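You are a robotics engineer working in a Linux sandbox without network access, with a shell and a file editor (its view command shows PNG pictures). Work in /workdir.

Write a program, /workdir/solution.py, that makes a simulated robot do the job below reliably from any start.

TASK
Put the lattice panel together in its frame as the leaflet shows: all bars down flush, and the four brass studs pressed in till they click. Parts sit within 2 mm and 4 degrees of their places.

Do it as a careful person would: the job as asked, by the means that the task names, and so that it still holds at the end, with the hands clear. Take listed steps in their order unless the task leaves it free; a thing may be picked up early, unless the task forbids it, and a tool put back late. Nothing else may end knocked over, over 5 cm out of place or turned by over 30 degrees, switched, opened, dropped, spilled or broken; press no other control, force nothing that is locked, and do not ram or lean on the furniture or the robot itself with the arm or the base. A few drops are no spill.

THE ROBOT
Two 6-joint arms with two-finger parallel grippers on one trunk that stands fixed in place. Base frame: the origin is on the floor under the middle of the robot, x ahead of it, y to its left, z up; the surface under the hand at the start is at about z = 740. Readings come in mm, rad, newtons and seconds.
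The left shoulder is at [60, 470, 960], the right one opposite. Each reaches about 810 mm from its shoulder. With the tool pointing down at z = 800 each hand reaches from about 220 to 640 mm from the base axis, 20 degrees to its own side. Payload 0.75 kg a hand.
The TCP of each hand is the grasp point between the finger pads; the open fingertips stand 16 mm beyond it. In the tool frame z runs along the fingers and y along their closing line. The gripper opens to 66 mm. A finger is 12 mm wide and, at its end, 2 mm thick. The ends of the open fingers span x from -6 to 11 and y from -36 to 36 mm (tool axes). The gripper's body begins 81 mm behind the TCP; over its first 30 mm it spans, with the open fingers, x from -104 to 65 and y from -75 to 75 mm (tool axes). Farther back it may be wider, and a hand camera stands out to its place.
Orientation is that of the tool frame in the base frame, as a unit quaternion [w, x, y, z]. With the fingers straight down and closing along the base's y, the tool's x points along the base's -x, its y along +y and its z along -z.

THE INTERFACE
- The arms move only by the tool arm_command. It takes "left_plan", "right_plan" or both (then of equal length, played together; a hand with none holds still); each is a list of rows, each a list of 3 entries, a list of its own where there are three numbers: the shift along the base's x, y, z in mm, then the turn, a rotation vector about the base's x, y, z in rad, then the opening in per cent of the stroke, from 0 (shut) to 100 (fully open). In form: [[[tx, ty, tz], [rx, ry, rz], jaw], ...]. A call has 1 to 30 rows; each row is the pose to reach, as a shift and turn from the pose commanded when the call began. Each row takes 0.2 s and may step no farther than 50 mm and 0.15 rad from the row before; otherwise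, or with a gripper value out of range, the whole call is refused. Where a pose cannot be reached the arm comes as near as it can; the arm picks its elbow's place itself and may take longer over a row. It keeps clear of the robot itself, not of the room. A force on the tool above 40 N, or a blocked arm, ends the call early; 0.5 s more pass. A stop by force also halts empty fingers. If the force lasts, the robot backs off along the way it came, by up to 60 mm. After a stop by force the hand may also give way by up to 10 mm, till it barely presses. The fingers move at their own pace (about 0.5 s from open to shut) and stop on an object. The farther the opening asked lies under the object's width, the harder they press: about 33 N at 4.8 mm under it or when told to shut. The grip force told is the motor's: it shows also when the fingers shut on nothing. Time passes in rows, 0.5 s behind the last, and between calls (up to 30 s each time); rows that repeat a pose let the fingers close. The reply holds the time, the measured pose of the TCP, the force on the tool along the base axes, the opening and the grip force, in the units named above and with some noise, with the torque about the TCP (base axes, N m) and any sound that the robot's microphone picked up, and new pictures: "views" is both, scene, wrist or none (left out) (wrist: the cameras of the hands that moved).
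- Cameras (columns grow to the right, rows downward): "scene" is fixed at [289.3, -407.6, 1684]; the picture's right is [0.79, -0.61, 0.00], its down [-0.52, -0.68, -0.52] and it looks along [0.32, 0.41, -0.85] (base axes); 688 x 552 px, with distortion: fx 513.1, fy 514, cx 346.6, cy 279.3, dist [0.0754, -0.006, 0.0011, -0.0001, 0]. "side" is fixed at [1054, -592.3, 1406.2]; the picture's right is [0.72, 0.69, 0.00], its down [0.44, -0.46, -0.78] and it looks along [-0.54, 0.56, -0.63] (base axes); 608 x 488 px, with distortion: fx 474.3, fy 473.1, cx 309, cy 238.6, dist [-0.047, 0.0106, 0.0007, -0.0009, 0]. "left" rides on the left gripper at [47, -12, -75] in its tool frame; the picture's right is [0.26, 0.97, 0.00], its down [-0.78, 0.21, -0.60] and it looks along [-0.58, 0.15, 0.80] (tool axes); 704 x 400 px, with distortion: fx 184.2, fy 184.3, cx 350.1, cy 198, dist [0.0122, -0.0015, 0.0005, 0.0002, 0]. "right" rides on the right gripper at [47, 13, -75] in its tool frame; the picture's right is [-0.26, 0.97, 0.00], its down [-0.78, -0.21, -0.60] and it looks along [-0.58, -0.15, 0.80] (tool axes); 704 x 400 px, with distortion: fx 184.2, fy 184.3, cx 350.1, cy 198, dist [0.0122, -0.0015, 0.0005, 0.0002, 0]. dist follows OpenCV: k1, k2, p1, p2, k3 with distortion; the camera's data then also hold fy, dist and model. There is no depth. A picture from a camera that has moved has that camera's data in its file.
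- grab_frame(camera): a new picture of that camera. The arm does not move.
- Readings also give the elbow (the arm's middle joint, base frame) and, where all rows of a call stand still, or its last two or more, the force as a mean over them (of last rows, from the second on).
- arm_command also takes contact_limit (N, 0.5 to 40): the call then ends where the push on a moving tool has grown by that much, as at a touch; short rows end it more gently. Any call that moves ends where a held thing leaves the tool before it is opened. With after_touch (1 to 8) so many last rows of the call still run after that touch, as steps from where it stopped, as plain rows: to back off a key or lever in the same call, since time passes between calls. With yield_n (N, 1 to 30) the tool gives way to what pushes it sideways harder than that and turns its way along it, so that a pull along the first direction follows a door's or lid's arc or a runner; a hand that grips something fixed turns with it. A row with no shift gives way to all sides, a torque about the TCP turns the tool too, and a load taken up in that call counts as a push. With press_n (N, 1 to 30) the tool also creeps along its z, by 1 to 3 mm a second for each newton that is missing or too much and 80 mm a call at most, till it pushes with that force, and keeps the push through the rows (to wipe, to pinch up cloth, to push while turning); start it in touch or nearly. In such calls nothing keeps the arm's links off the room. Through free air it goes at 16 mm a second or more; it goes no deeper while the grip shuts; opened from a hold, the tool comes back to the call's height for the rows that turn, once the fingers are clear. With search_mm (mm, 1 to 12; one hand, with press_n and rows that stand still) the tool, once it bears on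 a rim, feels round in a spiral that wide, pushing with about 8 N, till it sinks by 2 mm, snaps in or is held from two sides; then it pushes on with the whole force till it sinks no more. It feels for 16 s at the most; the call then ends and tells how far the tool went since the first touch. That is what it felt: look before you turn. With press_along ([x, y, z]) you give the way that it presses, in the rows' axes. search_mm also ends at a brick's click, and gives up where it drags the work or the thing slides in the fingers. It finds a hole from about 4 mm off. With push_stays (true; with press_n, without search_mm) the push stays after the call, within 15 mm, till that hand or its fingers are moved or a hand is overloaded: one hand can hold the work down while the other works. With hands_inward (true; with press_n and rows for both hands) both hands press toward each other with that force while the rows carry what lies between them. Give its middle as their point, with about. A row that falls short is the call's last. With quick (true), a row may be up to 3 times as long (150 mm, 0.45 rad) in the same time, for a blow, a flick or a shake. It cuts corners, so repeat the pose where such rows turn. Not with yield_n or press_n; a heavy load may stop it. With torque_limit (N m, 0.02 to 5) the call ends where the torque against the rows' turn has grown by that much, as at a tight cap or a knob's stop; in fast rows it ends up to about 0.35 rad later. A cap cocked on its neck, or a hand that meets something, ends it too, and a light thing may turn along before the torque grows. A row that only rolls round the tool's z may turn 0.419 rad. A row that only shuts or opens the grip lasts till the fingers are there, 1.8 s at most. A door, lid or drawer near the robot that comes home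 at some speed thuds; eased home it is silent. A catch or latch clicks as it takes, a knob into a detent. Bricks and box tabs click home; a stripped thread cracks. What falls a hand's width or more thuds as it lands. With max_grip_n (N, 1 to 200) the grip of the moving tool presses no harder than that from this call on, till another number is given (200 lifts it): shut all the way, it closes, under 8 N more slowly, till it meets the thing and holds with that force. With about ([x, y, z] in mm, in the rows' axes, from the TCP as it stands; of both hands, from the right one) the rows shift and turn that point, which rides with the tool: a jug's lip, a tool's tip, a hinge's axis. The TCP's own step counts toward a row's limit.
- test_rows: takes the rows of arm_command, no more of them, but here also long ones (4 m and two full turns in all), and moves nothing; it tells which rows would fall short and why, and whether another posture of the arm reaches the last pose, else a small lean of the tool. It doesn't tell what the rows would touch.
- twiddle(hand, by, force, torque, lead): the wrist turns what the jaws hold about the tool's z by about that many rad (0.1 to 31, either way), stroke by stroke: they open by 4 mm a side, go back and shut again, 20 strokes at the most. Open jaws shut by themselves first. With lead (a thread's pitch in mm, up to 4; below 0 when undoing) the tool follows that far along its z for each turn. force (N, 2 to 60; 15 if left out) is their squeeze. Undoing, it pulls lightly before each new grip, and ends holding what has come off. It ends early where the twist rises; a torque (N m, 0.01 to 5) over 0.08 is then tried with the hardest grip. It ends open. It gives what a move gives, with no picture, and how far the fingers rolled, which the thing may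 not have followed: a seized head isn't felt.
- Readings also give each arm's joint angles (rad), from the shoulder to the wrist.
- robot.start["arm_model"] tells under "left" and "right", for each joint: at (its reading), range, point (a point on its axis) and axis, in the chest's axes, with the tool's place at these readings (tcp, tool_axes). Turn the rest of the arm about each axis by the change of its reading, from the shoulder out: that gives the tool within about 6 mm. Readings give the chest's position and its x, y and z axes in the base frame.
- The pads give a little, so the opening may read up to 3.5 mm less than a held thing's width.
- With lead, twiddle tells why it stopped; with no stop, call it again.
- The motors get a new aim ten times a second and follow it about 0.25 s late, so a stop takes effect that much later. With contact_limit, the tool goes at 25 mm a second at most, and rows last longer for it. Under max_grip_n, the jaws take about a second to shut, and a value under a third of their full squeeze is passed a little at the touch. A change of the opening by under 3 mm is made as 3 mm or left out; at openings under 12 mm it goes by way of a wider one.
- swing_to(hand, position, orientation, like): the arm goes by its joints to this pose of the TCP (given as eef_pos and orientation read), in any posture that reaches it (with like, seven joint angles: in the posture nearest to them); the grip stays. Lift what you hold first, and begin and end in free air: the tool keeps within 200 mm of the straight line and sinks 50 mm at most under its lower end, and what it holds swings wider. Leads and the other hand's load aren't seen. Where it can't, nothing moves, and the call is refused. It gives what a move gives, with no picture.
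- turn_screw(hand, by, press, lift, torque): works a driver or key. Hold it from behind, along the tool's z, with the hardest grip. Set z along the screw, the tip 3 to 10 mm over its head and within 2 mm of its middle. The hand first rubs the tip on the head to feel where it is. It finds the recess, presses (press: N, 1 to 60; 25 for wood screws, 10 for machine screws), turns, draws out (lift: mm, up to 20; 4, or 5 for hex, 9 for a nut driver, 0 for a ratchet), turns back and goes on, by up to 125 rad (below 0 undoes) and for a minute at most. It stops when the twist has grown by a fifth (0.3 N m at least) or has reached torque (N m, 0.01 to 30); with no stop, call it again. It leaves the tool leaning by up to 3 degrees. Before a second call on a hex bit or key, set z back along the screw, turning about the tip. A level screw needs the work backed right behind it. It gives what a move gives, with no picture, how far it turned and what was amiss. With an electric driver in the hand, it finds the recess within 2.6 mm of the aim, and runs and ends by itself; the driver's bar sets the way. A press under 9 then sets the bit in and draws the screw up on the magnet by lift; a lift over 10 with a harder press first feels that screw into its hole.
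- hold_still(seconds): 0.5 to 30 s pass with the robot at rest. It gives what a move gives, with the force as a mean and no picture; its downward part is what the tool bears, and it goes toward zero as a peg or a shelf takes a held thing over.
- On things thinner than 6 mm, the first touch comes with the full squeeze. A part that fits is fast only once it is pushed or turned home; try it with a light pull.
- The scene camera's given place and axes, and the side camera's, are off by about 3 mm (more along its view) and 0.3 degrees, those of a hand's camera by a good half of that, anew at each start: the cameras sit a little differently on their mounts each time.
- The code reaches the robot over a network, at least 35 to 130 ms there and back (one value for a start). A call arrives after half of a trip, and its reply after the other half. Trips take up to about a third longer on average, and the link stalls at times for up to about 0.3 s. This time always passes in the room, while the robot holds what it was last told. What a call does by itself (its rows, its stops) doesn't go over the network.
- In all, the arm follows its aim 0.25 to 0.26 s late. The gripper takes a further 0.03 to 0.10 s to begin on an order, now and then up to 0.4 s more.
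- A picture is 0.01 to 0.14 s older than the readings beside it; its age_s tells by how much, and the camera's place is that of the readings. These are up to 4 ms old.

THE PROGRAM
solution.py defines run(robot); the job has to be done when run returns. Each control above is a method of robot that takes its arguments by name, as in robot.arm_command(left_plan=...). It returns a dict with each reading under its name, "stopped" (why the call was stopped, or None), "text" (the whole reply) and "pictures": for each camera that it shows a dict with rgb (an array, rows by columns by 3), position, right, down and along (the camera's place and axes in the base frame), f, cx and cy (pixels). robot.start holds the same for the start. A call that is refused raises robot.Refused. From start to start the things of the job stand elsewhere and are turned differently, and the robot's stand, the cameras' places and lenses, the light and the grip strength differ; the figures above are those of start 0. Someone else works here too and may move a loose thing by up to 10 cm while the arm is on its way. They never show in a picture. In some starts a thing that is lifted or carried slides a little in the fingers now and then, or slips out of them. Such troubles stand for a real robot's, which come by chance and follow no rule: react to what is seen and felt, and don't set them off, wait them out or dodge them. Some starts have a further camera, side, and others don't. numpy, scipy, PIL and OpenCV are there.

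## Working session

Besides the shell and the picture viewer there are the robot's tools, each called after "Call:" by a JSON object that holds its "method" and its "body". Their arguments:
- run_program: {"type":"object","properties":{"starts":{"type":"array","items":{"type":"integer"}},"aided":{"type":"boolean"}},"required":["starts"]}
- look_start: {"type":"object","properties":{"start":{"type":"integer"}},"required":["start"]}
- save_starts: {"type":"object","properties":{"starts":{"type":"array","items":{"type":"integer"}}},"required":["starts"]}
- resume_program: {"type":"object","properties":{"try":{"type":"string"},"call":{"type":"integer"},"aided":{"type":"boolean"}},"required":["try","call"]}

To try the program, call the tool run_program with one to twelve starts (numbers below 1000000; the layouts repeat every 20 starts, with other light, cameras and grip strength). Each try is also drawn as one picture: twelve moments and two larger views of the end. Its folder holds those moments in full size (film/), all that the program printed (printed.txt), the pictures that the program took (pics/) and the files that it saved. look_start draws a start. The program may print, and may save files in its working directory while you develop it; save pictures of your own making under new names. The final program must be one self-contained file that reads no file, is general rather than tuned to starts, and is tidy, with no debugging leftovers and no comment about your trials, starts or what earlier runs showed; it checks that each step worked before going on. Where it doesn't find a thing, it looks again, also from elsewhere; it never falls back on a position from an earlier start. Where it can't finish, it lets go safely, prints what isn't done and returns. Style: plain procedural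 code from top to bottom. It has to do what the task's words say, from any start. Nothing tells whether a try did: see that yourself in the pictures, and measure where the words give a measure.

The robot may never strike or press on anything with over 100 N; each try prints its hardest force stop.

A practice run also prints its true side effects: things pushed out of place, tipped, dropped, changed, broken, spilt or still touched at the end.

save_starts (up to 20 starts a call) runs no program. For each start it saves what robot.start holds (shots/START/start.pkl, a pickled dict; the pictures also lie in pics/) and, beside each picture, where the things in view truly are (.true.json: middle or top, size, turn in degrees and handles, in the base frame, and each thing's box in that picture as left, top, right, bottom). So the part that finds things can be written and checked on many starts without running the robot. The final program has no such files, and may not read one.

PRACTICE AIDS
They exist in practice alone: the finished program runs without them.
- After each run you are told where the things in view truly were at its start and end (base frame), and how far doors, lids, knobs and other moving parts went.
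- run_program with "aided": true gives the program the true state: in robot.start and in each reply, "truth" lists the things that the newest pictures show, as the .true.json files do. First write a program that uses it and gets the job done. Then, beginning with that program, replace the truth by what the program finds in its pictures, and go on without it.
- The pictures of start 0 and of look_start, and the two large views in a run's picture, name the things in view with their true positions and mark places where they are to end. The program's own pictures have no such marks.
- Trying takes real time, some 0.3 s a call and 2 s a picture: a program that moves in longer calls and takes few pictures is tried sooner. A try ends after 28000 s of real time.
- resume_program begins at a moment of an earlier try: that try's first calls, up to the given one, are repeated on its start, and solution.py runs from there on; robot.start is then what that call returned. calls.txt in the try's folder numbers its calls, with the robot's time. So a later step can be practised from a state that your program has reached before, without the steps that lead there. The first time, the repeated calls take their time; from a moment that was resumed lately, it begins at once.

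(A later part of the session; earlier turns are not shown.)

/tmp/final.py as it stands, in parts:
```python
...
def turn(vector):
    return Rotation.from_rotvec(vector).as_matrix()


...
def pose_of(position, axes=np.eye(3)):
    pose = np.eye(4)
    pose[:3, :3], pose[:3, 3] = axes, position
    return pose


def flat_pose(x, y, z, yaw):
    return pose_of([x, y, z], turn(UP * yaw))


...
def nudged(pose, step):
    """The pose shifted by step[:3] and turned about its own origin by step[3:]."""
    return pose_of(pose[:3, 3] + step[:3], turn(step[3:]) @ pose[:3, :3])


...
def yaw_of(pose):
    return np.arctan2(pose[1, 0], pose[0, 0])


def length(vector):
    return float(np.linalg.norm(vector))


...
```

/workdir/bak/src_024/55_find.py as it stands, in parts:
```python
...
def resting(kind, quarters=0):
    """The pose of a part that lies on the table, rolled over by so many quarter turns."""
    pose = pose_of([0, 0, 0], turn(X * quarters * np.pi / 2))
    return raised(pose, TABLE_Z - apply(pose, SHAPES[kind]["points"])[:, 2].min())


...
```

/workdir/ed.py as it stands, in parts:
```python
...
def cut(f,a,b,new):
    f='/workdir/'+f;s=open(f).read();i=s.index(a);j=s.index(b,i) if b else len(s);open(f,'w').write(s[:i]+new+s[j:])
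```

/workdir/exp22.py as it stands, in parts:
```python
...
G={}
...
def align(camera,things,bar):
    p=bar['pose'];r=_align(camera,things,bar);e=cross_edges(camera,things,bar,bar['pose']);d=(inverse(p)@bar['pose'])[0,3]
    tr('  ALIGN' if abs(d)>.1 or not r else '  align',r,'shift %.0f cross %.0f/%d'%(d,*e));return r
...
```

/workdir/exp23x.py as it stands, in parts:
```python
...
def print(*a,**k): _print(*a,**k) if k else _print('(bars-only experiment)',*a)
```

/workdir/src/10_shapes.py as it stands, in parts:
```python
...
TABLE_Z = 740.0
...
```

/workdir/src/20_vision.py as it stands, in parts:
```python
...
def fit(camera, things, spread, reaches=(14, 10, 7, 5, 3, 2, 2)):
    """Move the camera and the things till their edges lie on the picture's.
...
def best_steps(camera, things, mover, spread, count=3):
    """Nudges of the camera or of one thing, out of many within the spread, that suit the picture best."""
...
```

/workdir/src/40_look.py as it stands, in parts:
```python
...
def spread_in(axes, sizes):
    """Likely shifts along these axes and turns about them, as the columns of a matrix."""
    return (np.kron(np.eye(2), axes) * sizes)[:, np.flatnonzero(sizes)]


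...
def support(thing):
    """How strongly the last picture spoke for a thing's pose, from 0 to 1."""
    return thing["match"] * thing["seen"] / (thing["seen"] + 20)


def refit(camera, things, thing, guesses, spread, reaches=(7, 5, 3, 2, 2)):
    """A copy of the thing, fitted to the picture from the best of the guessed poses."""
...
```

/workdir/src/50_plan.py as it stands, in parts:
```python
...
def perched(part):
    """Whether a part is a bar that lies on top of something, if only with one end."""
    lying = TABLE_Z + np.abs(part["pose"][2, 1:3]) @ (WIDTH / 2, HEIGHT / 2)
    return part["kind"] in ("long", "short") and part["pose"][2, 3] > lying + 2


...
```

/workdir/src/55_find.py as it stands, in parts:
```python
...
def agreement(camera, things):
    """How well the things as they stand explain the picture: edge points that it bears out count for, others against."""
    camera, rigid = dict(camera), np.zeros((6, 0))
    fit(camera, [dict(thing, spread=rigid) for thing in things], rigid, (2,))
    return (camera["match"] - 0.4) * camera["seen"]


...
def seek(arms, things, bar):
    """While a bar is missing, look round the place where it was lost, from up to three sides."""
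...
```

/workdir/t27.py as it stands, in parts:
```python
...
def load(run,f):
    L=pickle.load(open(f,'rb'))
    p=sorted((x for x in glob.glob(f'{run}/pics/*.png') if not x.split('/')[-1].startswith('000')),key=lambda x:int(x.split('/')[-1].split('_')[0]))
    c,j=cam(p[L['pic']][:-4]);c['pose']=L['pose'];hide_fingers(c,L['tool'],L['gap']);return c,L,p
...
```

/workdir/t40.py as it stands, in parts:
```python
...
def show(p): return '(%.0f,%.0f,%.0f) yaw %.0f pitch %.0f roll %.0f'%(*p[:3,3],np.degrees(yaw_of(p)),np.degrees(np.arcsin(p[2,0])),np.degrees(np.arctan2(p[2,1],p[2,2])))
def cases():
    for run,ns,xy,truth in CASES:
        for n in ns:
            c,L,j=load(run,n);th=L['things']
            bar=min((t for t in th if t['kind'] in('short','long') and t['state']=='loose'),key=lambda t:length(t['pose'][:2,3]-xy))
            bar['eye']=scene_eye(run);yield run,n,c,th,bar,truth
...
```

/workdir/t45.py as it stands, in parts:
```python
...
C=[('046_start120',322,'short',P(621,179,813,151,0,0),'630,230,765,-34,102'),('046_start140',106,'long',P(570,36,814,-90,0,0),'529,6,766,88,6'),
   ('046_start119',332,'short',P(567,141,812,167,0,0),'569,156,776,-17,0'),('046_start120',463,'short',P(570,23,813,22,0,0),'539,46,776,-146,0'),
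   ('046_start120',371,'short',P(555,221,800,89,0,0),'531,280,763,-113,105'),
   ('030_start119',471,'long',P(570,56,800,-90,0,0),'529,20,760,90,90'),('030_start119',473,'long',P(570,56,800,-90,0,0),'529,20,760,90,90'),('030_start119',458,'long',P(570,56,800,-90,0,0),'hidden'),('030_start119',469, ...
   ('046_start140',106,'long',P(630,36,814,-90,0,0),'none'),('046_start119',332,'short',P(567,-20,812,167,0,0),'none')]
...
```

```bash
cd /workdir; cat t45.py; echo ------; cat t46.py; echo -----; cat exp26x.py; echo ----; cat mk.sh rs.sh dv.sh; diff -r bak/src_045 src | head -150
```

```text
exec(open('/workdir/t43.py').read().split("for run,n,kind,p in")[0])
C=[('046_start120',322,'short',P(621,179,813,151,0,0),'630,230,765,-34,102'),('046_start140',106,'long',P(570,36,814,-90,0,0),'529,6,766,88,6'),
   ('046_start119',332,'short',P(567,141,812,167,0,0),'569,156,776,-17,0'),('046_start120',463,'short',P(570,23,813,22,0,0),'539,46,776,-146,0'),
   ('046_start120',371,'short',P(555,221,800,89,0,0),'531,280,763,-113,105'),
   ('030_start119',471,'long',P(570,56,800,-90,0,0),'529,20,760,90,90'),('030_start119',473,'long',P(570,56,800,-90,0,0),'529,20,760,90,90'),('030_start119',458,'long',P(570,56,800,-90,0,0),'hidden'),('030_start119',469,'long',P(570,56,800,-90,0,0),'hidden'),
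   ('046_start140',106,'long',P(630,36,814,-90,0,0),'none'),('046_start119',332,'short',P(567,-20,812,167,0,0),'none')]
for run,n,kind,p,truth in C:
    c,L,j=load(run,n);t0=time.time();f=bar_near(c,L['things'],dict(kind=kind,pose=p))
    print(run,n,truth,'->',f and (show(f['pose']),'m%.2f/%d'%(f['match'],f['seen'])),'%.0fs'%(time.time()-t0),flush=True)
------
exec(open('/workdir/t45.py').read().split("for run,n,kind,p,truth in C")[0])
C+=[(r,n,'short',b['pose'],t) for r,n,c,th,b,t in cases() if n in(340,348,359,364,367,377,291)]
GAIN=-1e3
_ag=agreement;LOG=[]
def agreement(camera,things):
    r=_ag(camera,things);LOG.append((r,things[-1]));return r
part=int(ARGS[0])
for run,n,kind,p,truth in C[part::2]:
    c,L,j=load(run,n);t0=time.time();LOG.clear();th=[t for t in L['things'] if not (t['kind']==kind and t['state']=='loose' and length(t['pose'][:3,3]-p[:3,3])<3)]
    f=bar_near(c,th,dict(kind=kind,pose=p));base=LOG[0][0]
    print(run,n,truth,'%.0fs'%(time.time()-t0),'base %.0f'%base,'ok' if f else 'None');seen=[]
    for s,f in sorted(LOG[1:],key=lambda x:-x[0]):
        if len(seen)<3 and all(length(difference(f['pose'],o)*[1,1,1,20,20,20])>4 for o in seen):
            seen.append(f['pose']);print('      gain %.0f'%(s-base),show(f['pose']),'m%.2f/%d'%(f['match'],f['seen']),flush=True)
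-----
import os
START=int(os.getcwd().split('start')[-1]);DICE=np.random.default_rng(START);ARMED=[];DROPS=[]
P_DROP={'long':.5,'short':.4,'stud':0};MOST=5;ONLY_BARS=True
def tell(robot):
    L=robot.grab_frame(camera='scene').get('truth',[])
    _pickle.dump((L,robot.pics-1),open('truth_%03d.pkl'%robot.n,'wb'))
    for t in L:
        if 'bar' in t['name'] and (t.get('tilt') or abs(t['centre'][2]-752)>1) or 'stud' in t['name'] and t.get('tilt'): tr('  TRUTH',t['name'],t['centre'],'yaw',t['yaw'],'tilt',t['tilt'],t['foot_top_z'])
_carry=carry
def carry(arm,things,part,place):
    key=(part['kind'],sum(t['state']=='home' for t in things))
    if key not in DROPS and len(DROPS)<MOST and DICE.random()<P_DROP[part['kind']]: ARMED.append(min(1,DICE.uniform(.15,1.1)));DROPS.append(key)
    r=_carry(arm,things,part,place);ARMED.clear();return r
_drive2=drive
def drive(arm,path,speed=36.0,**k):
    if ARMED and speed==36:
        share=ARMED.pop();way=sum((rows_between(arm,a,b,36) for a,b in zip([arm['joints']]+path,path)),[]);i=max(1,int(share*len(way)))
        _drive2(arm,way[:i]);p=tool_pose(arm)@FOCUS['part']['grip']
        send(arm,[j-sag(arm,j) for j in (way[i:i+2] or way[-1:])],arm['gap']+9);grip(arm,0);tr('DROPPED share %.2f at'%share,p[:3,3],'yaw %.0f'%np.degrees(yaw_of(p)));G['tell']=4;return False
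    return _drive2(arm,path,speed,**k)
_survey=survey
def survey(arms,things):
    if G.get('tell'): make_way(arms,things);tell(arms[0]['robot']);G['tell']-=1
    _survey(arms,things)
if ONLY_BARS:
    _steps=steps_of
    def steps_of(things): return _steps(things)[:10]
----
#!/bin/sh
cat /workdir/src/[0-8]*.py /workdir/devtail.py /workdir/$1 > /workdir/solution.py && python3 -m pyflakes /workdir/solution.py 2>/dev/null | head; python3 -c "import ast;ast.parse(open('/workdir/solution.py').read())"
#!/bin/sh
(cat exp22.py; echo "RESUME=('$1',$2);FILL=${3:-0}"; cat exp28x.py; [ -n "$4" ] && cat $4) > exp28.py; ./mk.sh exp28.py
#!/bin/sh
# drop view: RUN [first line] [count]
grep -E "DROPPED|TRUTH|SEEK|SURVEY|TAKE|FORGET|took False|LOWER|STUCK|LOOK ROUND|NOT HOME|  TO |END" runs/$1/trace.txt | awk '!(/TRUTH/ && a[$0]++)' | cut -c1-${4:-150} | tail -n +${2:-1} | head -${3:-60}
diff -r bak/src_045/40_look.py src/40_look.py
25c25,26
<     sizes = {"loose": (3, 3, 3, 0, 0.02, 0.015) if perched(thing) else (3, 3, 0, 0, 0, 0.015),
---
>     roll = 0 if upright(thing["pose"]) else 0.1
>     sizes = {"loose": (3, 3, 3, roll, 0.02, 0.015) if perched(thing) else (3, 3, 0, 0, 0, 0.015),
diff -r bak/src_045/50_plan.py src/50_plan.py
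23c23,24
<     return part["kind"] in ("long", "short") and part["pose"][2, 3] > TABLE_Z + HEIGHT / 2 + 2
---
>     lying = TABLE_Z + np.abs(part["pose"][2, 1:3]) @ (WIDTH / 2, HEIGHT / 2)
>     return part["kind"] in ("long", "short") and part["pose"][2, 3] > lying + 2
153,155c154,156
< FALLEN_HOLDS = {"long": turning_holds(UP) + fetching_holds("long", 90, 3) + fetching_holds("long", 180, 11),
<                 "short": turning_holds(-UP) + fetching_holds("short", 90, 3) + fetching_holds("short", 180, 11),
<                 "stud": HOLDS["stud"] + fetching_holds("stud", STUD_TILT, 1.5)}
---
> FALLEN_HOLDS = {kind: turning_holds(out) + fetching_holds(kind, 90, 3) + fetching_holds(kind, 180, 11)
>                 + ROUGH_HOLDS[kind] for kind, out in (("long", UP), ("short", -UP))}
> FALLEN_HOLDS["stud"] = HOLDS["stud"] + fetching_holds("stud", STUD_TILT, 1.5)
diff -r bak/src_045/55_find.py src/55_find.py
228a229,268
> def agreement(camera, things):
>     """How well the things as they stand explain the picture: edge points that it bears out count for, others against."""
>     camera, rigid = dict(camera), np.zeros((6, 0))
>     fit(camera, [dict(thing, spread=rigid) for thing in things], rigid, (2,))
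>     return (camera["match"] - 0.4) * camera["seen"]
> 
> 
> def bar_near(camera, things, bar):
>     """The unknown bar that a close picture shows round this one's place, however it is rolled and tilted, or None."""
>     backdrop, best = [dict(thing, backdrop=True) for thing in things], (agreement(camera, things) + GAIN, None)
>     for aside, rise, yaw, roll in product((0, 35, -35), (14, 28), (0, np.pi), np.radians(range(0, 181, 30))):
>         place = flat_pose(*bar["pose"][:2, 3], TABLE_Z + rise, yaw_of(bar["pose"]) + yaw) @ pose_of(Y * aside)
>         trial = {"kind": bar["kind"], "state": "loose", "pose": place @ pose_of([0, 0, 0], turn(X * roll))}
>         spread = spread_in(place[:3, :3], (22, 14, 6, 0.12, 0.06, 0.1))
>         for step in best_steps(camera, [trial] + backdrop, trial, spread):
>             found = refit(camera, things, trial, [nudged(trial["pose"], step)], spread, (10, 7, 5, 3, 2, 2))
>             score = agreement(camera, things + [found]) if support(found) > 0.5 else 0
>             best = (score, found) if score > best[0] else best
>     found = best[1]
>     if found and not perched(found):
>         roll = 90 * round(np.arccos(found["pose"][2, 2].clip(-1, 1)) / (np.pi / 2))
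>         found["pose"] = flat_pose(*found["pose"][:2, 3], 0, yaw_of(found["pose"])) @ resting(bar["kind"], roll)
>     return found if found and align(camera, things, found) else None
> 
> 
> def seek(arms, things, bar):
>     """While a bar is missing, look round the place where it was lost, from up to three sides."""
>     middle, views, tried = np.r_[bar["pose"][:2, 3], TABLE_Z + HEIGHT], [], []
>     for arm, swing, lean in product(arms, np.radians(range(0, 360, 20)), np.radians((15, 30, 45))):
>         view = hand_pose(middle, yaw_of(bar["pose"]) + swing, lean) @ pose_of([-20, 0, -125])
>         views.append((strain(arm, view, things, STROKE) + 8 * np.cos(swing) ** 2 + lean_cost(lean - 0.2), arm, view))
>     for cost, arm, view in sorted(views, key=lambda view: view[0]):
>         fresh = len(tried) < 3 and all(length(difference(view, other)[3:]) > 0.6 for other in tried)
>         if missing(things, bar["kind"]) and fresh and cost < np.inf:
>             tried.append(view)
>             if make_way(arms, things, arm) and travel(arm, things, view, STROKE):
>                 found = bar_near(look(arm, things), things, bar)
>                 things += [found] if found else []
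> 
> 
diff -r bak/src_045/80_main.py src/80_main.py
72a73,75
>             survey(arms, things)
>         if kind != "stud" and not any(thing is part for thing in things):
>             seek(arms, things, part)
```

```bash
cd /workdir; cat t43.py; cat ed.py; cat exp22.py | head -150
```

```text
exec(open('/workdir/t40.py').read().split("if __name__=='__main__':\n    ims")[0])
def P(x,y,z,yaw,pitch,roll):
    d=np.radians;return pose_of([x,y,z],turn(UP*d(yaw))@turn(-Y*d(pitch))@turn(X*d(roll)))
def hd(h):
    for name in ('HOLDS','ROUGH_HOLDS','FALLEN_HOLDS'):
        for k,v in globals()[name].items():
            for i,x in enumerate(v):
                if x is h: return '%s[%d] w%.0f k%.0f'%(name,i,h['width'],h['pads'][0]/42)
for run,n,kind,p in [('045_start162',336,'short',P(600,313,759,-80,6,90)),('030_start111',356,'short',P(607,231,764,145,-8,100)),
   ('030_start120',364,'short',P(639,225,766,152,-9,95)),('030_start124',288,'short',P(574,57,760,180,0,42)),('030_start119',131,'long',P(526,27,760,-90,5,90))]:
    A,th,_=pickle.load(open(f'/workdir/runs/{run}/state_{n:03d}.pkl','rb'))
    bar=dict(kind=kind,state='loose',pose=p);th.append(bar);t0=time.time()
    slot=[s for s in slots_of(th[0]['pose'],kind) if not any(t['state']=='home' and length(t['pose'][:3,3]-s[:3,3])<5 for t in th)][0]
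    cost,arm,hold,place,last=plan_carry(A,th,bar,slot)
    print(run,'perched',perched(bar),'cost %.1f'%cost,arm and (arm['hand'],hd(hold),show(place),last,'tool z',(p@hold['take'])[:3,2]),'%.0fs'%(time.time()-t0))
def sub(f,a,b):
    f='/workdir/'+f;s=open(f).read();assert s.count(a)==1,(f,a,s.count(a));open(f,'w').write(s.replace(a,b))
def cut(f,a,b,new):
    f='/workdir/'+f;s=open(f).read();i=s.index(a);j=s.index(b,i) if b else len(s);open(f,'w').write(s[:i]+new+s[j:])
RESUME=None
def wrap(name,pre=None,post=None):
    f=globals()[name]
    def g(*a,**k):
        if pre: pre(*a,**k)
        r=f(*a,**k)
        if post: post(r,*a,**k)
        return r
    globals()[name]=g
G={}
def angles(T):
    h=np.arctan2(-T[0,1],T[1,1]);z=turn(-UP*h)@T[:3,2];return 'head %.0f lean %.0f roll %.0f'%tuple(np.degrees([h,np.arcsin(z[0]),np.arcsin(T[2,1])]))
def save_state(arms,things,*a):
    n=arms[0]['robot'].n
    A=[{k:v for k,v in a.items() if k not in('robot','reply')} for a in arms]
    _pickle.dump((A,plain(things),n),open('state_%03d.pkl'%n,'wb'))
def pre_take(arm,things,part,hold):
    tr('TAKE call',arm['robot'].n,'t %.0f'%arm['robot'].t,part['kind'],part['pose'][:3,3],arm['hand'],'k=%d L=%.0f w=%.0f'%(round(hold['pads'][0]/42),np.degrees(np.arccos(-hold['pose'][2,2].clip(-1,1))),hold['width']),angles(part['pose']@hold['take']),'strain %.1f'%strain(arm,part['pose']@hold['take'],[t for t in things if t is not part],hold['opening']));FOCUS.update(part=part,place=part['pose'])
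wrap('take',pre_take,lambda r,arm,things,part,hold:tr('  took',r,arm['gap']))
def pre_lower(arm,things,part,place,last):
    tr('  TO',place[:2,3],'roll %.0f'%np.degrees(np.arccos(place[2,2].clip(-1,1))),angles(place@part['hold']['pose']),last,'strain %.1f'%strain(arm,raised(place,RELEASE)@inverse(part['grip']),[t for t in things if t is not part],part['hold']['width']+7));FOCUS.update(part=part,place=place)
wrap('lower_into',pre_lower,lambda r,arm,*a:tr('  lowered',r,'call',arm['robot'].n) if r else tr('  LOWER FAILED call',arm['robot'].n,arm['gap']))
def names(things): return ' '.join('%s(%.0f,%.0f,%.0f%s)'%(t['kind'][:2],*t['pose'][:2,3],np.degrees(yaw_of(t['pose'])),'' if t['pose'][2,2]>.9999 and (t['pose'][2,3]<753 or t['kind'] in('stud','holder')) else ' Z%.0f PITCH %.0f ROLL %.0f m%.2f'%(t['pose'][2,3],np.degrees(np.arcsin(t['pose'][2,0])),np.degrees(np.arctan2(t['pose'][2,1],t['pose'][2,2])),t.get('match',0))) for t in things)
def pre_survey(arms,things): G['arms']=arms;FOCUS.clear();save_state(arms,things);G['before']=list(things);G['n']=arms[0]['robot'].n
def post_survey(r,arms,things):
    new=[t for t in things if not any(t is u for u in G['before'])];old=[t for t in G['before'] if not any(t is u for u in things)];miss=[missing(things,k) for k in COUNTS]
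    tr('SURVEY call' if new or old or any(miss) else '  survey',G['n'],'-',arms[0]['robot'].n,'missing',miss,'gone',names(old),'new',names(new))
wrap('survey',pre_survey,post_survey)
wrap('look_round',lambda arms,things:tr('LOOK ROUND',arms[0]['robot'].n),lambda r,arms,things:tr('  missing',[missing(things,k) for k in COUNTS]))
def post_stud(s,camera,things,spot,*a):
    tr('FOUND STUD',s['pose'][:3,3],'tilt %.0f yaw %.0f m %.2f/%d'%(np.degrees(np.arccos(s['pose'][2,2].clip(-1,1))),np.degrees(yaw_of(s['pose'])),s['match'],s['seen'])) if s else tr('NO STUD at',spot)
wrap('stud_near',None,post_stud)
wrap('seek',lambda arms,things,bar:(tr('SEEK call',arms[0]['robot'].n,names([bar])),FOCUS.clear()),lambda r,arms,things,bar:tr('  SEEK left missing',missing(things,bar['kind'])))
wrap('bar_near',None,lambda r,*a:tr('  SEEK FOUND',r and names([r]),r and 'z %.1f m%.2f/%d'%(r['pose'][2,3],r['match'],r['seen'])))
_align=align
def align(camera,things,bar):
    p=bar['pose'];r=_align(camera,things,bar);e=cross_edges(camera,things,bar,bar['pose']);d=(inverse(p)@bar['pose'])[0,3]
    tr('  ALIGN' if abs(d)>.1 or not r else '  align',r,'shift %.0f cross %.0f/%d'%(d,*e));return r
wrap('comes_free',None,lambda r,arm:None if r else tr('  STUCK'))
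wrap('set_aside',lambda *a:tr('SET ASIDE'))
def pre_finish(arms,things,part,slot): save_state(arms,things);FOCUS.update(part=part,place=slot);tr('  finish call',arms[0]['robot'].n,slot[:2,3])
for f in ('finish_bar','finish_stud'): wrap(f,pre_finish,lambda r,*a:tr('  home' if r else '  NOT HOME'))
wrap('inspect',None,lambda r,*a:tr('  heights',r))
wrap('press',lambda arm,goal,f,**k:tr('  PRESS',arm['hand'],apply(goal,UP*TIP)))
wrap('forget',lambda things,part:tr('  FORGET',names([part])))
wrap('travel',None,lambda r,*a,**k:None if r else tr('  TRAVEL FAILED'))
wrap('dip',lambda arm,bar,slot,sway:tr('  DIP AGAIN',sway) if abs(sway)>.02 else None)
GAPS=[]
wrap('take_reading',None,lambda r,arm,reply:GAPS.append((getattr(arm['robot'],'n',0),arm['hand'],arm['gap'],reply.get('t'))))
_run=run
def run(robot):
    robot=Rec(robot)
    try:
        if not RESUME: return _run(robot)
        arms,things,robot.n=_pickle.load(open('/workdir/runs/%s/state_%03d.pkl'%RESUME,'rb'));G['arms']=arms
        for a in arms: a['robot']=robot;a.setdefault('clicks',0)
        for kind,slot in steps_of(things):
            if not any(t['state']=='home' and length(t['pose'][:3,3]-slot[:3,3])<5 for t in things) and not fill(arms,things,kind,slot): tr('GAVE UP');break
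        make_way(arms,things)
    finally: save_all();_pickle.dump(GAPS,open('gaps.pkl','wb'));tr('END call',robot.n,'t %.0f'%robot.t,'cpu %.0f'%_time.process_time())
```

```bash
cd /workdir; python3 - <<'E'
from ed import *
cut('src/55_find.py','def agreement(','def seek(','''def agreement(camera, things):
    """How well the things explain the picture: the edge points that it bears out count for them, the rest against."""
    camera, rigid = dict(camera), np.zeros((6, 0))
    fit(camera, [dict(thing, spread=rigid) for thing in things], rigid, (2,))
    return (camera["match"] - 0.4) * camera["seen"]


def bar_near(camera, things, bar):
    """The unknown bar that a close picture shows round this one's place, however it is rolled and tilted, or None."""
    backdrop, bars = [dict(thing, backdrop=True) for thing in things], []
    for aside, rise, yaw, roll in product((0, 35, -35), (14, 28), (0, np.pi), np.radians(range(0, 181, 30))):
        place = flat_pose(*bar["pose"][:2, 3], TABLE_Z + rise, yaw_of(bar["pose"]) + yaw) @ pose_of(Y * aside)
        trial = {"kind": bar["kind"], "state": "loose", "pose": place @ pose_of([0, 0, 0], turn(X * roll))}
        spread = spread_in(place[:3, :3], (22, 14, 6, 0.12, 0.06, 0.1))
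        for step in best_steps(camera, [trial] + backdrop, trial, spread):
            bars.append(refit(camera, things, trial, [nudged(trial["pose"], step)], spread, (10, 7, 5, 3, 2, 2)))
    least = agreement(camera, things) + 40
    bars = (found for found in sorted(bars, key=support, reverse=True) if support(found) > 0.55)
    found = next((found for found in bars if agreement(camera, things + [found]) > least), None)
    if found and not perched(found):
        roll = 90 * round(np.arccos(found["pose"][2, 2].clip(-1, 1)) / (np.pi / 2))
        found["pose"] = flat_pose(*found["pose"][:2, 3], 0, yaw_of(found["pose"])) @ resting(bar["kind"], roll)
    return found if found and align(camera, things, found) else None


''')
E
./mk.sh exp22.py; cat > t47.py <<'E'
exec(open('/workdir/t45.py').read().split("for run,n,kind,p,truth in C")[0])
C+=[(r,n,'short',b['pose'],t) for r,n,c,th,b,t in cases() if n in(340,348,359,364,367,377,291)]
part=int(ARGS[0])
for run,n,kind,p,truth in C[part::2]:
    c,L,j=load(run,n);t0=time.time();th=[t for t in L['things'] if not (t['kind']==kind and t['state']=='loose' and length(t['pose'][:3,3]-p[:3,3])<3)]
    f=bar_near(c,th,dict(kind=kind,pose=p))
    print(run,n,truth,'->',f and (show(f['pose']),'m%.2f/%d'%(f['match'],f['seen'])),'%.0fs'%(time.time()-t0),flush=True)
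E
(OMP_NUM_THREADS=1 OPENBLAS_NUM_THREADS=1 python3 t47.py 0 > o0.txt 2>&1 & OMP_NUM_THREADS=1 OPENBLAS_NUM_THREADS=1 python3 t47.py 1 > o1.txt 2>&1; wait); cat o0.txt o1.txt
```

```text
046_start120 322 630,230,765,-34,102 -> ('(644,229,765) yaw 146 pitch -8 roll 102', 'm0.64/226') 22s
046_start119 332 569,156,776,-17,0 -> ('(572,154,771) yaw 163 pitch -0 roll 22', 'm0.90/207') 24s
046_start120 371 531,280,763,-113,105 -> ('(544,280,764) yaw -113 pitch 7 roll 102', 'm0.89/195') 24s
030_start119 473 529,20,760,90,90 -> ('(526,27,760) yaw -90 pitch 5 roll 89', 'm0.91/226') 28s
030_start119 469 hidden -> ('(531,26,754) yaw -92 pitch 8 roll 92', 'm0.74/76') 15s
046_start119 332 none -> None 19s
045_start162 348 (597, 309, 759, -80, 96) -> ('(600,313,759) yaw -80 pitch 6 roll 85', 'm0.87/119') 17s
030_start111 364 (613, 233, 764, -35, 101) -> ('(606,239,766) yaw -34 pitch 4 roll 20', 'm0.78/187') 16s
030_start120 377 (625, 226, 766, -28, 95) -> None 21s
046_start140 106 529,6,766,88,6 -> ('(530,14,765) yaw -92 pitch 5 roll 1', 'm0.92/194') 33s
046_start120 463 539,46,776,-146,0 -> ('(552,46,776) yaw -147 pitch 1 roll -0', 'm0.90/184') 27s
030_start119 471 529,20,760,90,90 -> ('(526,27,760) yaw -90 pitch 5 roll 89', 'm0.91/170') 23s
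030_start119 458 hidden -> None 16s
046_start140 106 none -> None 29s
045_start162 340 (597, 309, 759, -80, 96) -> ('(600,313,759) yaw -80 pitch 6 roll 90', 'm0.79/336') 24s
030_start111 359 (613, 233, 764, -35, 101) -> ('(609,238,765) yaw -34 pitch 4 roll 17', 'm0.81/210') 16s
030_start120 367 (625, 226, 766, -28, 95) -> ('(639,225,766) yaw 152 pitch -9 roll 91', 'm0.66/318') 21s
030_start124 291 (571, 56, 760, 0, 42) -> ('(574,57,759) yaw -180 pitch -0 roll 45', 'm0.94/67') 20s
```

```bash
cd /workdir; cp -r src bak/src_047; cat >> exp26x.py <<'E'
_look_round=look_round
def look_round(arms,things):
    G['rounds']=G.get('rounds',0)+1
    if G['rounds']>3: raise SystemError('too many rounds')
    _look_round(arms,things)
E
cat exp22.py exp26x.py | sed 's/MOST=5/MOST=6/' > exp26.py; ./mk.sh exp26.py
```

```text
(no output)
```

Call:
{"method": "run_program", "body": {"starts": [119,120,140,124,111,122], "aided": true}}

```text
start 119: the program ran to its end; ended at 1392 s after 617 calls; force stops 0; side effects: none; picture: runs/047_start119/film.png
truly, at the start (base frame, mm): long teak bar middle [685.0, -189.0, 752.0], turned -1.0 degrees; long teak bar middle [609.0, -239.0, 752.0], turned -1.0 degrees; long teak bar middle [600.0, -273.0, 752.0], turned 1.0 degrees; long teak bar middle [583.0, -320.0, 752.0], turned -4.0 degrees; short ash bar middle [362.0, 331.0, 752.0], turned -112.0 degrees; short ash bar middle [458.0, 388.0, 752.0], turned -87.0 degrees; short ash bar middle [541.0, 359.0, 752.0], turned -70.0 degrees; short ash bar middle [614.0, 388.0, 752.0], turned -89.0 degrees; short ash bar middle [654.0, 360.0, 752.0], turned -93.0 degrees; short ash bar middle [707.0, 373.0, 752.0], turned -92.0 degrees; brass stud middle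 [509.0, -380.0, 758.0], turned -90.0 degrees; brass stud middle [561.0, -380.0, 758.0], turned -90.0 degrees; brass stud middle [613.0, -380.0, 758.0], turned -90.0 degrees; brass stud middle [665.0, -380.0, 758.0], turned -90.0 degrees; lattice frame middle [572.0, 40.0, 752.0], turned -90.0 degrees
truly, at the end (base frame, mm): long teak bar middle [508.0, 39.0, 752.0], turned 90.0 degrees; long teak bar middle [634.0, 39.0, 752.0], turned 90.0 degrees; long teak bar middle [550.0, 39.0, 752.0], turned 90.0 degrees; long teak bar middle [592.0, 39.0, 752.0], turned -90.0 degrees; short ash bar middle [571.0, -66.0, 752.0], turned 0.0 degrees; short ash bar middle [571.0, 102.0, 752.0], turned 0.0 degrees; short ash bar middle [571.0, 18.0, 752.0], turned 0.0 degrees; short ash bar middle [571.0, 60.0, 752.0], turned 0.0 degrees; short ash bar middle [571.0, 144.0, 752.0], turned 0.0 degrees; short ash bar middle [571.0, -24.0, 752.0], turned -180.0 degrees; brass stud middle [509.0, -380.0, 758.0], turned -90.0 degrees; brass stud middle [561.0, -380.0, 758.0], turned -90.0 degrees; brass stud middle [613.0, -380.0, 758.0], turned -90.0 degrees; brass stud middle [665.0, -380.0, 758.0], turned -90.0 degrees
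Done: all bars are flush and the four studs have clicked.

start 120: the program ran to its end; ended at 1165 s after 556 calls; force stops 0; side effects: none; picture: runs/047_start120/film.png
truly, at the start (base frame, mm): long teak bar middle [702.0, -189.0, 752.0], turned 3.0 degrees; long teak bar middle [606.0, -230.0, 752.0], turned -1.0 degrees; long teak bar middle [622.0, -280.0, 752.0], turned -2.0 degrees; long teak bar middle [629.0, -328.0, 752.0], turned -4.0 degrees; short ash bar middle [369.0, 285.0, 752.0], turned -75.0 degrees; short ash bar middle [491.0, 403.0, 752.0], turned -85.0 degrees; short ash bar middle [563.0, 361.0, 752.0], turned -95.0 degrees; short ash bar middle [612.0, 410.0, 752.0], turned -93.0 degrees; short ash bar middle [656.0, 396.0, 752.0], turned -91.0 degrees; short ash bar middle [692.0, 386.0, 752.0], turned -90.0 degrees; brass stud middle [509.0, -380.0, 758.0], turned -90.0 degrees; brass stud middle [561.0, -380.0, 758.0], turned -90.0 degrees; brass stud middle [613.0, -380.0, 758.0], turned -90.0 degrees; brass stud middle [665.0, -380.0, 758.0], turned -90.0 degrees; lattice frame middle [572.0, 40.0, 752.0], turned -90.0 degrees
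truly, at the end (base frame, mm): long teak bar middle [508.0, 39.0, 752.0], turned 90.0 degrees; long teak bar middle [550.0, 39.0, 752.0], turned 90.0 degrees; long teak bar middle [634.0, 39.0, 752.0], turned 90.0 degrees; long teak bar middle [592.0, 39.0, 752.0], turned 90.0 degrees; short ash bar middle [571.0, 144.0, 752.0], turned 180.0 degrees; short ash bar middle [571.0, 102.0, 752.0], turned 0.0 degrees; short ash bar middle [571.0, 22.0, 760.0], turned 0.0 degrees; short ash bar middle [571.0, 60.0, 752.0], turned 0.0 degrees; short ash bar middle [538.0, 48.0, 781.0], turned -154.0 degrees; short ash bar middle [692.0, 386.0, 752.0], turned -90.0 degrees; brass stud middle [509.0, -380.0, 758.0], turned -90.0 degrees; brass stud middle [561.0, -380.0, 758.0], turned -90.0 degrees; brass stud middle [613.0, -380.0, 758.0], turned -90.0 degrees; brass stud middle [665.0, -380.0, 758.0], turned -90.0 degrees
Not done: 0 long bars, 2 short bars and 4 studs are not home.

start 140: the program ran to its end; ended at 1193 s after 547 calls; force stops 0; side effects: none; picture: runs/047_start140/film.png
truly, at the start (base frame, mm): long teak bar middle [702.0, -189.0, 752.0], turned 3.0 degrees; long teak bar middle [606.0, -230.0, 752.0], turned -1.0 degrees; long teak bar middle [622.0, -280.0, 752.0], turned -2.0 degrees; long teak bar middle [629.0, -328.0, 752.0], turned -4.0 degrees; short ash bar middle [369.0, 285.0, 752.0], turned -75.0 degrees; short ash bar middle [491.0, 403.0, 752.0], turned -85.0 degrees; short ash bar middle [563.0, 361.0, 752.0], turned -95.0 degrees; short ash bar middle [612.0, 410.0, 752.0], turned -93.0 degrees; short ash bar middle [656.0, 396.0, 752.0], turned -91.0 degrees; short ash bar middle [692.0,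 386.0, 752.0], turned -90.0 degrees; brass stud middle [509.0, -380.0, 758.0], turned -90.0 degrees; brass stud middle [561.0, -380.0, 758.0], turned -90.0 degrees; brass stud middle [613.0, -380.0, 758.0], turned -90.0 degrees; brass stud middle [665.0, -380.0, 758.0], turned -90.0 degrees; tool tray middle [395.0, -700.0, 757.0], turned -90.0 degrees; pocket level middle [467.0, -700.0, 760.0], turned -87.0 degrees
truly, at the end (base frame, mm): long teak bar middle [508.0, 40.0, 752.0], turned 90.0 degrees; long teak bar middle [634.0, 39.0, 752.0], turned 90.0 degrees; long teak bar middle [550.0, 40.0, 752.0], turned 90.0 degrees; long teak bar middle [592.0, 40.0, 752.0], turned 90.0 degrees; short ash bar middle [571.0, 102.0, 752.0], turned 180.0 degrees; short ash bar middle [571.0, -66.0, 752.0], turned 0.0 degrees; short ash bar middle [571.0, 18.0, 752.0], turned 0.0 degrees; short ash bar middle [571.0, 60.0, 752.0], turned 0.0 degrees; short ash bar middle [571.0, -24.0, 752.0], turned 0.0 degrees; short ash bar middle [571.0, 144.0, 752.0], turned 0.0 degrees; brass stud middle [509.0, -380.0, 758.0], turned -90.0 degrees; brass stud middle [561.0, -380.0, 758.0], turned -90.0 degrees; brass stud middle [613.0, -380.0, 758.0], turned -90.0 degrees; brass stud middle [665.0, -380.0, 758.0], turned -90.0 degrees
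Done: all bars are flush and the four studs have clicked.

start 124: the program ran to its end; ended at 1549 s after 680 calls; force stops 0; side effects: none; picture: runs/047_start124/film.png
truly, at the start (base frame, mm): long teak bar middle [611.0, -187.0, 752.0], turned 2.0 degrees; long teak bar middle [582.0, -228.0, 752.0], turned 0.0 degrees; long teak bar middle [624.0, -277.0, 752.0], turned -1.0 degrees; long teak bar middle [595.0, -322.0, 752.0], turned -2.0 degrees; short ash bar middle [427.0, 373.0, 752.0], turned -80.0 degrees; short ash bar middle [491.0, 385.0, 752.0], turned -91.0 degrees; short ash bar middle [554.0, 401.0, 752.0], turned -82.0 degrees; short ash bar middle [619.0, 363.0, 752.0], turned -91.0 degrees; short ash bar middle [656.0, 364.0, 752.0], turned -91.0 degrees; short ash bar middle [726.0, 386.0, 752.0], turned -81.0 degrees; brass stud middle [509.0, -380.0, 758.0], turned -90.0 degrees; brass stud middle [561.0, -380.0, 758.0], turned -90.0 degrees; brass stud middle [613.0, -380.0, 758.0], turned -90.0 degrees; brass stud middle [665.0, -380.0, 758.0], turned -90.0 degrees; lattice frame middle [572.0, 40.0, 752.0], turned -90.0 degrees
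truly, at the end (base frame, mm): long teak bar middle [508.0, 41.0, 752.0], turned 90.0 degrees; long teak bar middle [634.0, 41.0, 752.0], turned 90.0 degrees; long teak bar middle [592.0, 41.0, 752.0], turned 90.0 degrees; long teak bar middle [550.0, 41.0, 752.0], turned 90.0 degrees; short ash bar middle [571.0, 146.0, 752.0], turned 180.0 degrees; short ash bar middle [571.0, 104.0, 752.0], turned 0.0 degrees; short ash bar middle [571.0, 20.0, 752.0], turned 0.0 degrees; short ash bar middle [571.0, 62.0, 752.0], turned 0.0 degrees; short ash bar middle [571.0, -64.0, 752.0], turned 180.0 degrees; short ash bar middle [571.0, -22.0, 752.0], turned 180.0 degrees; brass stud middle [509.0, -380.0, 758.0], turned -90.0 degrees; brass stud middle [561.0, -380.0, 758.0], turned -90.0 degrees; brass stud middle [613.0, -380.0, 758.0], turned -90.0 degrees; brass stud middle [665.0, -380.0, 758.0], turned -90.0 degrees
Done: all bars are flush and the four studs have clicked.

start 111: the program ran to its end; ended at 1315 s after 620 calls; force stops 0; side effects: none; picture: runs/047_start111/film.png
truly, at the start (base frame, mm): long teak bar middle [624.0, -188.0, 752.0], turned -3.0 degrees; long teak bar middle [588.0, -236.0, 752.0], turned -3.0 degrees; long teak bar middle [612.0, -274.0, 752.0], turned 1.0 degrees; long teak bar middle [502.0, -326.0, 752.0], turned 2.0 degrees; short ash bar middle [378.0, 309.0, 752.0], turned -114.0 degrees; short ash bar middle [491.0, 340.0, 752.0], turned -74.0 degrees; short ash bar middle [575.0, 343.0, 752.0], turned -89.0 degrees; short ash bar middle [613.0, 363.0, 752.0], turned -88.0 degrees; short ash bar middle [650.0, 349.0, 752.0], turned -91.0 degrees; short ash bar middle [709.0, 385.0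, 752.0], turned -80.0 degrees; brass stud middle [509.0, -380.0, 758.0], turned -90.0 degrees; brass stud middle [561.0, -380.0, 758.0], turned -90.0 degrees; brass stud middle [613.0, -380.0, 758.0], turned -90.0 degrees; brass stud middle [665.0, -380.0, 758.0], turned -90.0 degrees; lattice frame middle [572.0, 40.0, 752.0], turned -90.0 degrees
truly, at the end (base frame, mm): long teak bar middle [508.0, 40.0, 752.0], turned -90.0 degrees; long teak bar middle [550.0, 40.0, 752.0], turned 90.0 degrees; long teak bar middle [592.0, 40.0, 752.0], turned 90.0 degrees; long teak bar middle [634.0, 40.0, 752.0], turned 90.0 degrees; short ash bar middle [571.0, -65.0, 752.0], turned -180.0 degrees; short ash bar middle [571.0, 61.0, 752.0], turned 0.0 degrees; short ash bar middle [571.0, 103.0, 752.0], turned 0.0 degrees; short ash bar middle [571.0, 19.0, 752.0], turned 0.0 degrees; short ash bar middle [571.0, 145.0, 752.0], turned 0.0 degrees; short ash bar middle [571.0, -23.0, 752.0], turned -180.0 degrees; brass stud middle [509.0, -380.0, 758.0], turned -90.0 degrees; brass stud middle [561.0, -380.0, 758.0], turned -90.0 degrees; brass stud middle [613.0, -380.0, 758.0], turned -90.0 degrees; brass stud middle [665.0, -380.0, 758.0], turned -90.0 degrees
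Done: all bars are flush and the four studs have clicked.

start 122: the program ran to its end; ended at 1636 s after 708 calls; force stops 0; side effects: none; picture: runs/047_start122/film.png
truly, at the start (base frame, mm): long teak bar middle [605.0, -189.0, 752.0], turned -1.0 degrees; long teak bar middle [550.0, -237.0, 752.0], turned 0.0 degrees; long teak bar middle [612.0, -274.0, 752.0], turned 0.0 degrees; long teak bar middle [629.0, -329.0, 752.0], turned -2.0 degrees; short ash bar middle [437.0, 404.0, 752.0], turned -115.0 degrees; short ash bar middle [523.0, 422.0, 752.0], turned -94.0 degrees; short ash bar middle [564.0, 364.0, 752.0], turned -90.0 degrees; short ash bar middle [606.0, 379.0, 752.0], turned -97.0 degrees; short ash bar middle [664.0, 355.0, 752.0], turned -87.0 degrees; short ash bar middle [702.0, 376.0, 752.0], turned -89.0 degrees; brass stud middle [509.0, -380.0, 758.0], turned -90.0 degrees; brass stud middle [561.0, -380.0, 758.0], turned -90.0 degrees; brass stud middle [613.0, -380.0, 758.0], turned -90.0 degrees; brass stud middle [665.0, -380.0, 758.0], turned -90.0 degrees; tool tray middle [395.0, -700.0, 757.0], turned -90.0 degrees; pocket level middle [467.0, -700.0, 760.0], turned -87.0 degrees
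truly, at the end (base frame, mm): long teak bar middle [508.0, 40.0, 752.0], turned 90.0 degrees; long teak bar middle [634.0, 40.0, 752.0], turned 90.0 degrees; long teak bar middle [592.0, 40.0, 752.0], turned 90.0 degrees; long teak bar middle [550.0, 40.0, 752.0], turned 90.0 degrees; short ash bar middle [571.0, 61.0, 752.0], turned 180.0 degrees; short ash bar middle [571.0, 19.0, 752.0], turned 180.0 degrees; short ash bar middle [571.0, -23.0, 752.0], turned 180.0 degrees; short ash bar middle [571.0, 103.0, 752.0], turned 180.0 degrees; short ash bar middle [571.0, 145.0, 752.0], turned 0.0 degrees; short ash bar middle [571.0, -65.0, 752.0], turned -180.0 degrees; brass stud middle [509.0, -380.0, 758.0], turned -90.0 degrees; brass stud middle [561.0, -380.0, 758.0], turned -90.0 degrees; brass stud middle [613.0, -380.0, 758.0], turned -90.0 degrees; brass stud middle [665.0, -380.0, 758.0], turned -90.0 degrees
Done: all bars are flush and the four studs have clicked.
```

```bash
cd /workdir; grep -c DROPPED runs/047*/trace.txt; ./dv.sh 047_start120 1 200 190 | tail -90
```

```text
runs/047_start111/trace.txt:6
runs/047_start119/trace.txt:6
runs/047_start120/trace.txt:5
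runs/047_start122/trace.txt:6
runs/047_start124/trace.txt:4
runs/047_start140/trace.txt:6
  TO [403.3 -60.8] roll 0 head 90 lean 15 roll 0 False strain 0.1
TAKE call 169 t 340 long [403.3 -60.8 752. ] left k=-2 L=40 w=28 head -0 lean 40 roll 0 strain 0.3
  TO [646.   37.5] roll 0 head -0 lean 40 roll 0 True strain 0.1
TAKE call 194 t 389 short [574.7 358.6 752. ] left k=2 L=25 w=14 head -95 lean 25 roll 0 strain 0.4
  TO [582.8  17. ] roll 0 head -0 lean 25 roll 0 True strain 2.7
DROPPED share 1.00 at [582.   16.5 805.1] yaw 179
  LOWER FAILED call 204 0.0
  FORGET sh(582,17,180 Z806 PITCH 0 ROLL -0 m0.78)
  TRUTH short ash bar [572.0, 21.0, 760.0] yaw 0.0 tilt 31 [746.0, 774.0]
SURVEY call 209 - 210 missing [0, 0, 0] gone  new sh(584,16,-0)
SEEK call 210 sh(582,17,180 Z806 PITCH 0 ROLL -0 m0.78)
  SEEK left missing 0
TAKE call 218 t 446 short [624.3 408.6 752. ] left k=2 L=15 w=14 head -93 lean 15 roll 0 strain 0.3
  TO [583.1  59. ] roll 0 head -0 lean 15 roll 0 True strain 0.6
  TRUTH short ash bar [571.0, 22.0, 760.0] yaw 0.0 tilt 38 [746.0, 774.0]
TAKE call 248 t 499 short [505.8 401.6 752. ] left k=2 L=10 w=14 head -86 lean 10 roll 0 strain 0.3
  TO [583.4 101. ] roll 0 head -0 lean 10 roll 0 True strain 0.4
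DROPPED share 0.60 at [572.6 209.9 805.2] yaw 143
  LOWER FAILED call 259 0.0
  FORGET sh(582,173,155 Z812 PITCH -1 ROLL -0 m0.97)
  TRUTH short ash bar [577.0, 232.0, 764.0] yaw -29.0 tilt 103 [740.0, 788.0]
SURVEY call 264 - 265 missing [0, 0, 0] gone  new sh(590,231,150 Z763 PITCH -8 ROLL 90 m0.55)
SEEK call 265 sh(582,173,155 Z812 PITCH -1 ROLL -0 m0.97)
  SEEK left missing 0
TAKE call 267 t 526 short [589.6 231.4 762.7] left k=0 L=60 w=28 head -120 lean 30 roll 8 strain 0.4
  TO [404.   39.2] roll 20 head 180 lean -40 roll 0 False strain 0.1
  FORGET sh(404,39,90 Z754 PITCH 0 ROLL 20 m0.00)
SEEK call 286 sh(404,39,90 Z754 PITCH 0 ROLL 20 m0.00)
  SEEK FOUND sh(399,39,-90) z 752.0 m0.88/197
  SEEK left missing 0
TAKE call 292 t 606 short [398.7  39.3 752. ] left k=-2 L=10 w=14 head -90 lean 10 roll 0 strain 0.1
  TO [583.4 101. ] roll 0 head -0 lean 10 roll 0 True strain 0.6
  TRUTH short ash bar [571.0, 22.0, 760.0] yaw 0.0 tilt 40 [746.0, 774.0]
TAKE call 318 t 652 short [382.  285.3 752. ] left k=2 L=15 w=14 head -75 lean 15 roll 0 strain 1.4
  took False 25.1
TAKE call 333 t 673 short [382.1 285.1 752. ] left k=-2 L=5 w=14 head 105 lean 5 roll 0 strain 0.7
  TO [583.7 143. ] roll 0 head -0 lean 5 roll 0 True strain 0.1
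DROPPED share 0.34 at [466.  267.  806.7] yaw 70
  LOWER FAILED call 346 0.0
  FORGET sh(492,252,59 Z812 PITCH -0 ROLL -0 m0.89)
SURVEY call 351 - 352 missing [0, 0, 0] gone  new sh(457,279,53)
SEEK call 352 sh(492,252,59 Z812 PITCH -0 ROLL -0 m0.89)
  SEEK left missing 0
TAKE call 354 t 705 short [457.4 279.  752. ] left k=-2 L=10 w=14 head 53 lean 10 roll 0 strain 0.3
  TO [583.7 143. ] roll 0 head -0 lean 10 roll 0 True strain 0.4
TAKE call 385 t 768 short [670.  394.2 752. ] left k=0 L=15 w=14 head -92 lean 15 roll 15 strain 0.3
  TO [404.3  89.2] roll 0 head -90 lean 15 roll 0 False strain 0.1
TAKE call 404 t 798 short [404.3  89.2 752. ] right k=-2 L=25 w=14 head 90 lean 25 roll 0 strain 0.1
  TO [582.5 -25. ] roll 0 head -0 lean 25 roll 0 True strain 2.0
DROPPED share 0.64 at [549.3  47.  804.1] yaw 33
  LOWER FAILED call 416 0.0
  FORGET sh(570,25,22 Z814 PITCH 1 ROLL 0 m0.69)
  TRUTH short ash bar [538.0, 48.0, 781.0] yaw -154.0 tilt 22 [760.0, 802.0]
SURVEY call 421 - 422 missing [0, 1, 0] gone  new 
SEEK call 422 sh(570,25,22 Z814 PITCH 1 ROLL 0 m0.69)
  SEEK FOUND sh(577,52,-155 Z774 PITCH 5 ROLL 36 m0.88) z 773.7 m0.88/185
  SEEK left missing 0
TAKE call 427 t 872 short [576.7  51.5 773.7] left k=1 L=20 w=14 head 27 lean 14 roll -21 strain 0.2
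  FORGET sh(577,52,-155 Z774 PITCH 5 ROLL 36 m0.27)
  took False 23.6
SEEK call 429 sh(577,52,-155 Z774 PITCH 5 ROLL 36 m0.27)
  SEEK FOUND sh(559,40,-154 Z775 PITCH 4 ROLL 40 m0.86) z 774.7 m0.86/224
  SEEK left missing 0
TAKE call 434 t 914 short [558.8  40.4 774.7] left k=2 L=10 w=14 head 27 lean 6 roll -25 strain 0.9
  FORGET sh(559,40,-154 Z775 PITCH 4 ROLL 40 m0.39)
  took False 23.6
SEEK call 436 sh(559,40,-154 Z775 PITCH 4 ROLL 40 m0.39)
  SEEK FOUND sh(549,45,26 Z780 PITCH -3 ROLL -21 m0.83) z 780.1 m0.83/192
  SEEK left missing 0
TAKE call 441 t 953 short [549.1  45.4 780.1] left k=-1 L=10 w=14 head 27 lean 7 roll -21 strain 0.2
  took False 25.6
TAKE call 445 t 964 short [543.7  48.3 796.9] right k=-2 L=35 w=14 head 26 lean 25 roll -2 strain 0.0
  took False 25.1
TAKE call 460 t 990 short [534.1  43.9 798.8] right k=-2 L=30 w=14 head 25 lean 21 roll -2 strain 0.1
  took False 25.1
TAKE call 471 t 1010 short [534.8  44.  799.6] right k=-2 L=30 w=14 head 25 lean 21 roll -2 strain 0.1
  took False 25.1
TAKE call 486 t 1035 short [534.6  43.8 800.5] right k=-2 L=40 w=14 head 25 lean 31 roll -2 strain 0.1
  took False 25.1
TAKE call 496 t 1054 short [533.3  43.4 798.5] right k=-2 L=30 w=14 head 25 lean 21 roll -2 strain 0.0
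  took False 25.1
TAKE call 511 t 1079 short [534.9  44.6 798.4] right k=-2 L=35 w=14 head 25 lean 26 roll -2 strain 0.0
  took False 25.1
TAKE call 521 t 1098 short [534.6  44.1 797.7] right k=-2 L=40 w=14 head 25 lean 31 roll -2 strain 0.1
  took False 25.1
TAKE call 533 t 1121 short [534.1  44.  796.3] right k=-2 L=25 w=14 head 25 lean 17 roll -2 strain 3.4
  took False 25.1
TAKE call 544 t 1142 short [533.2  43.5 798.6] right k=-2 L=30 w=14 head 25 lean 22 roll -2 strain 0.0
  took False 25.1
END call 556 t 1165 cpu 276
```

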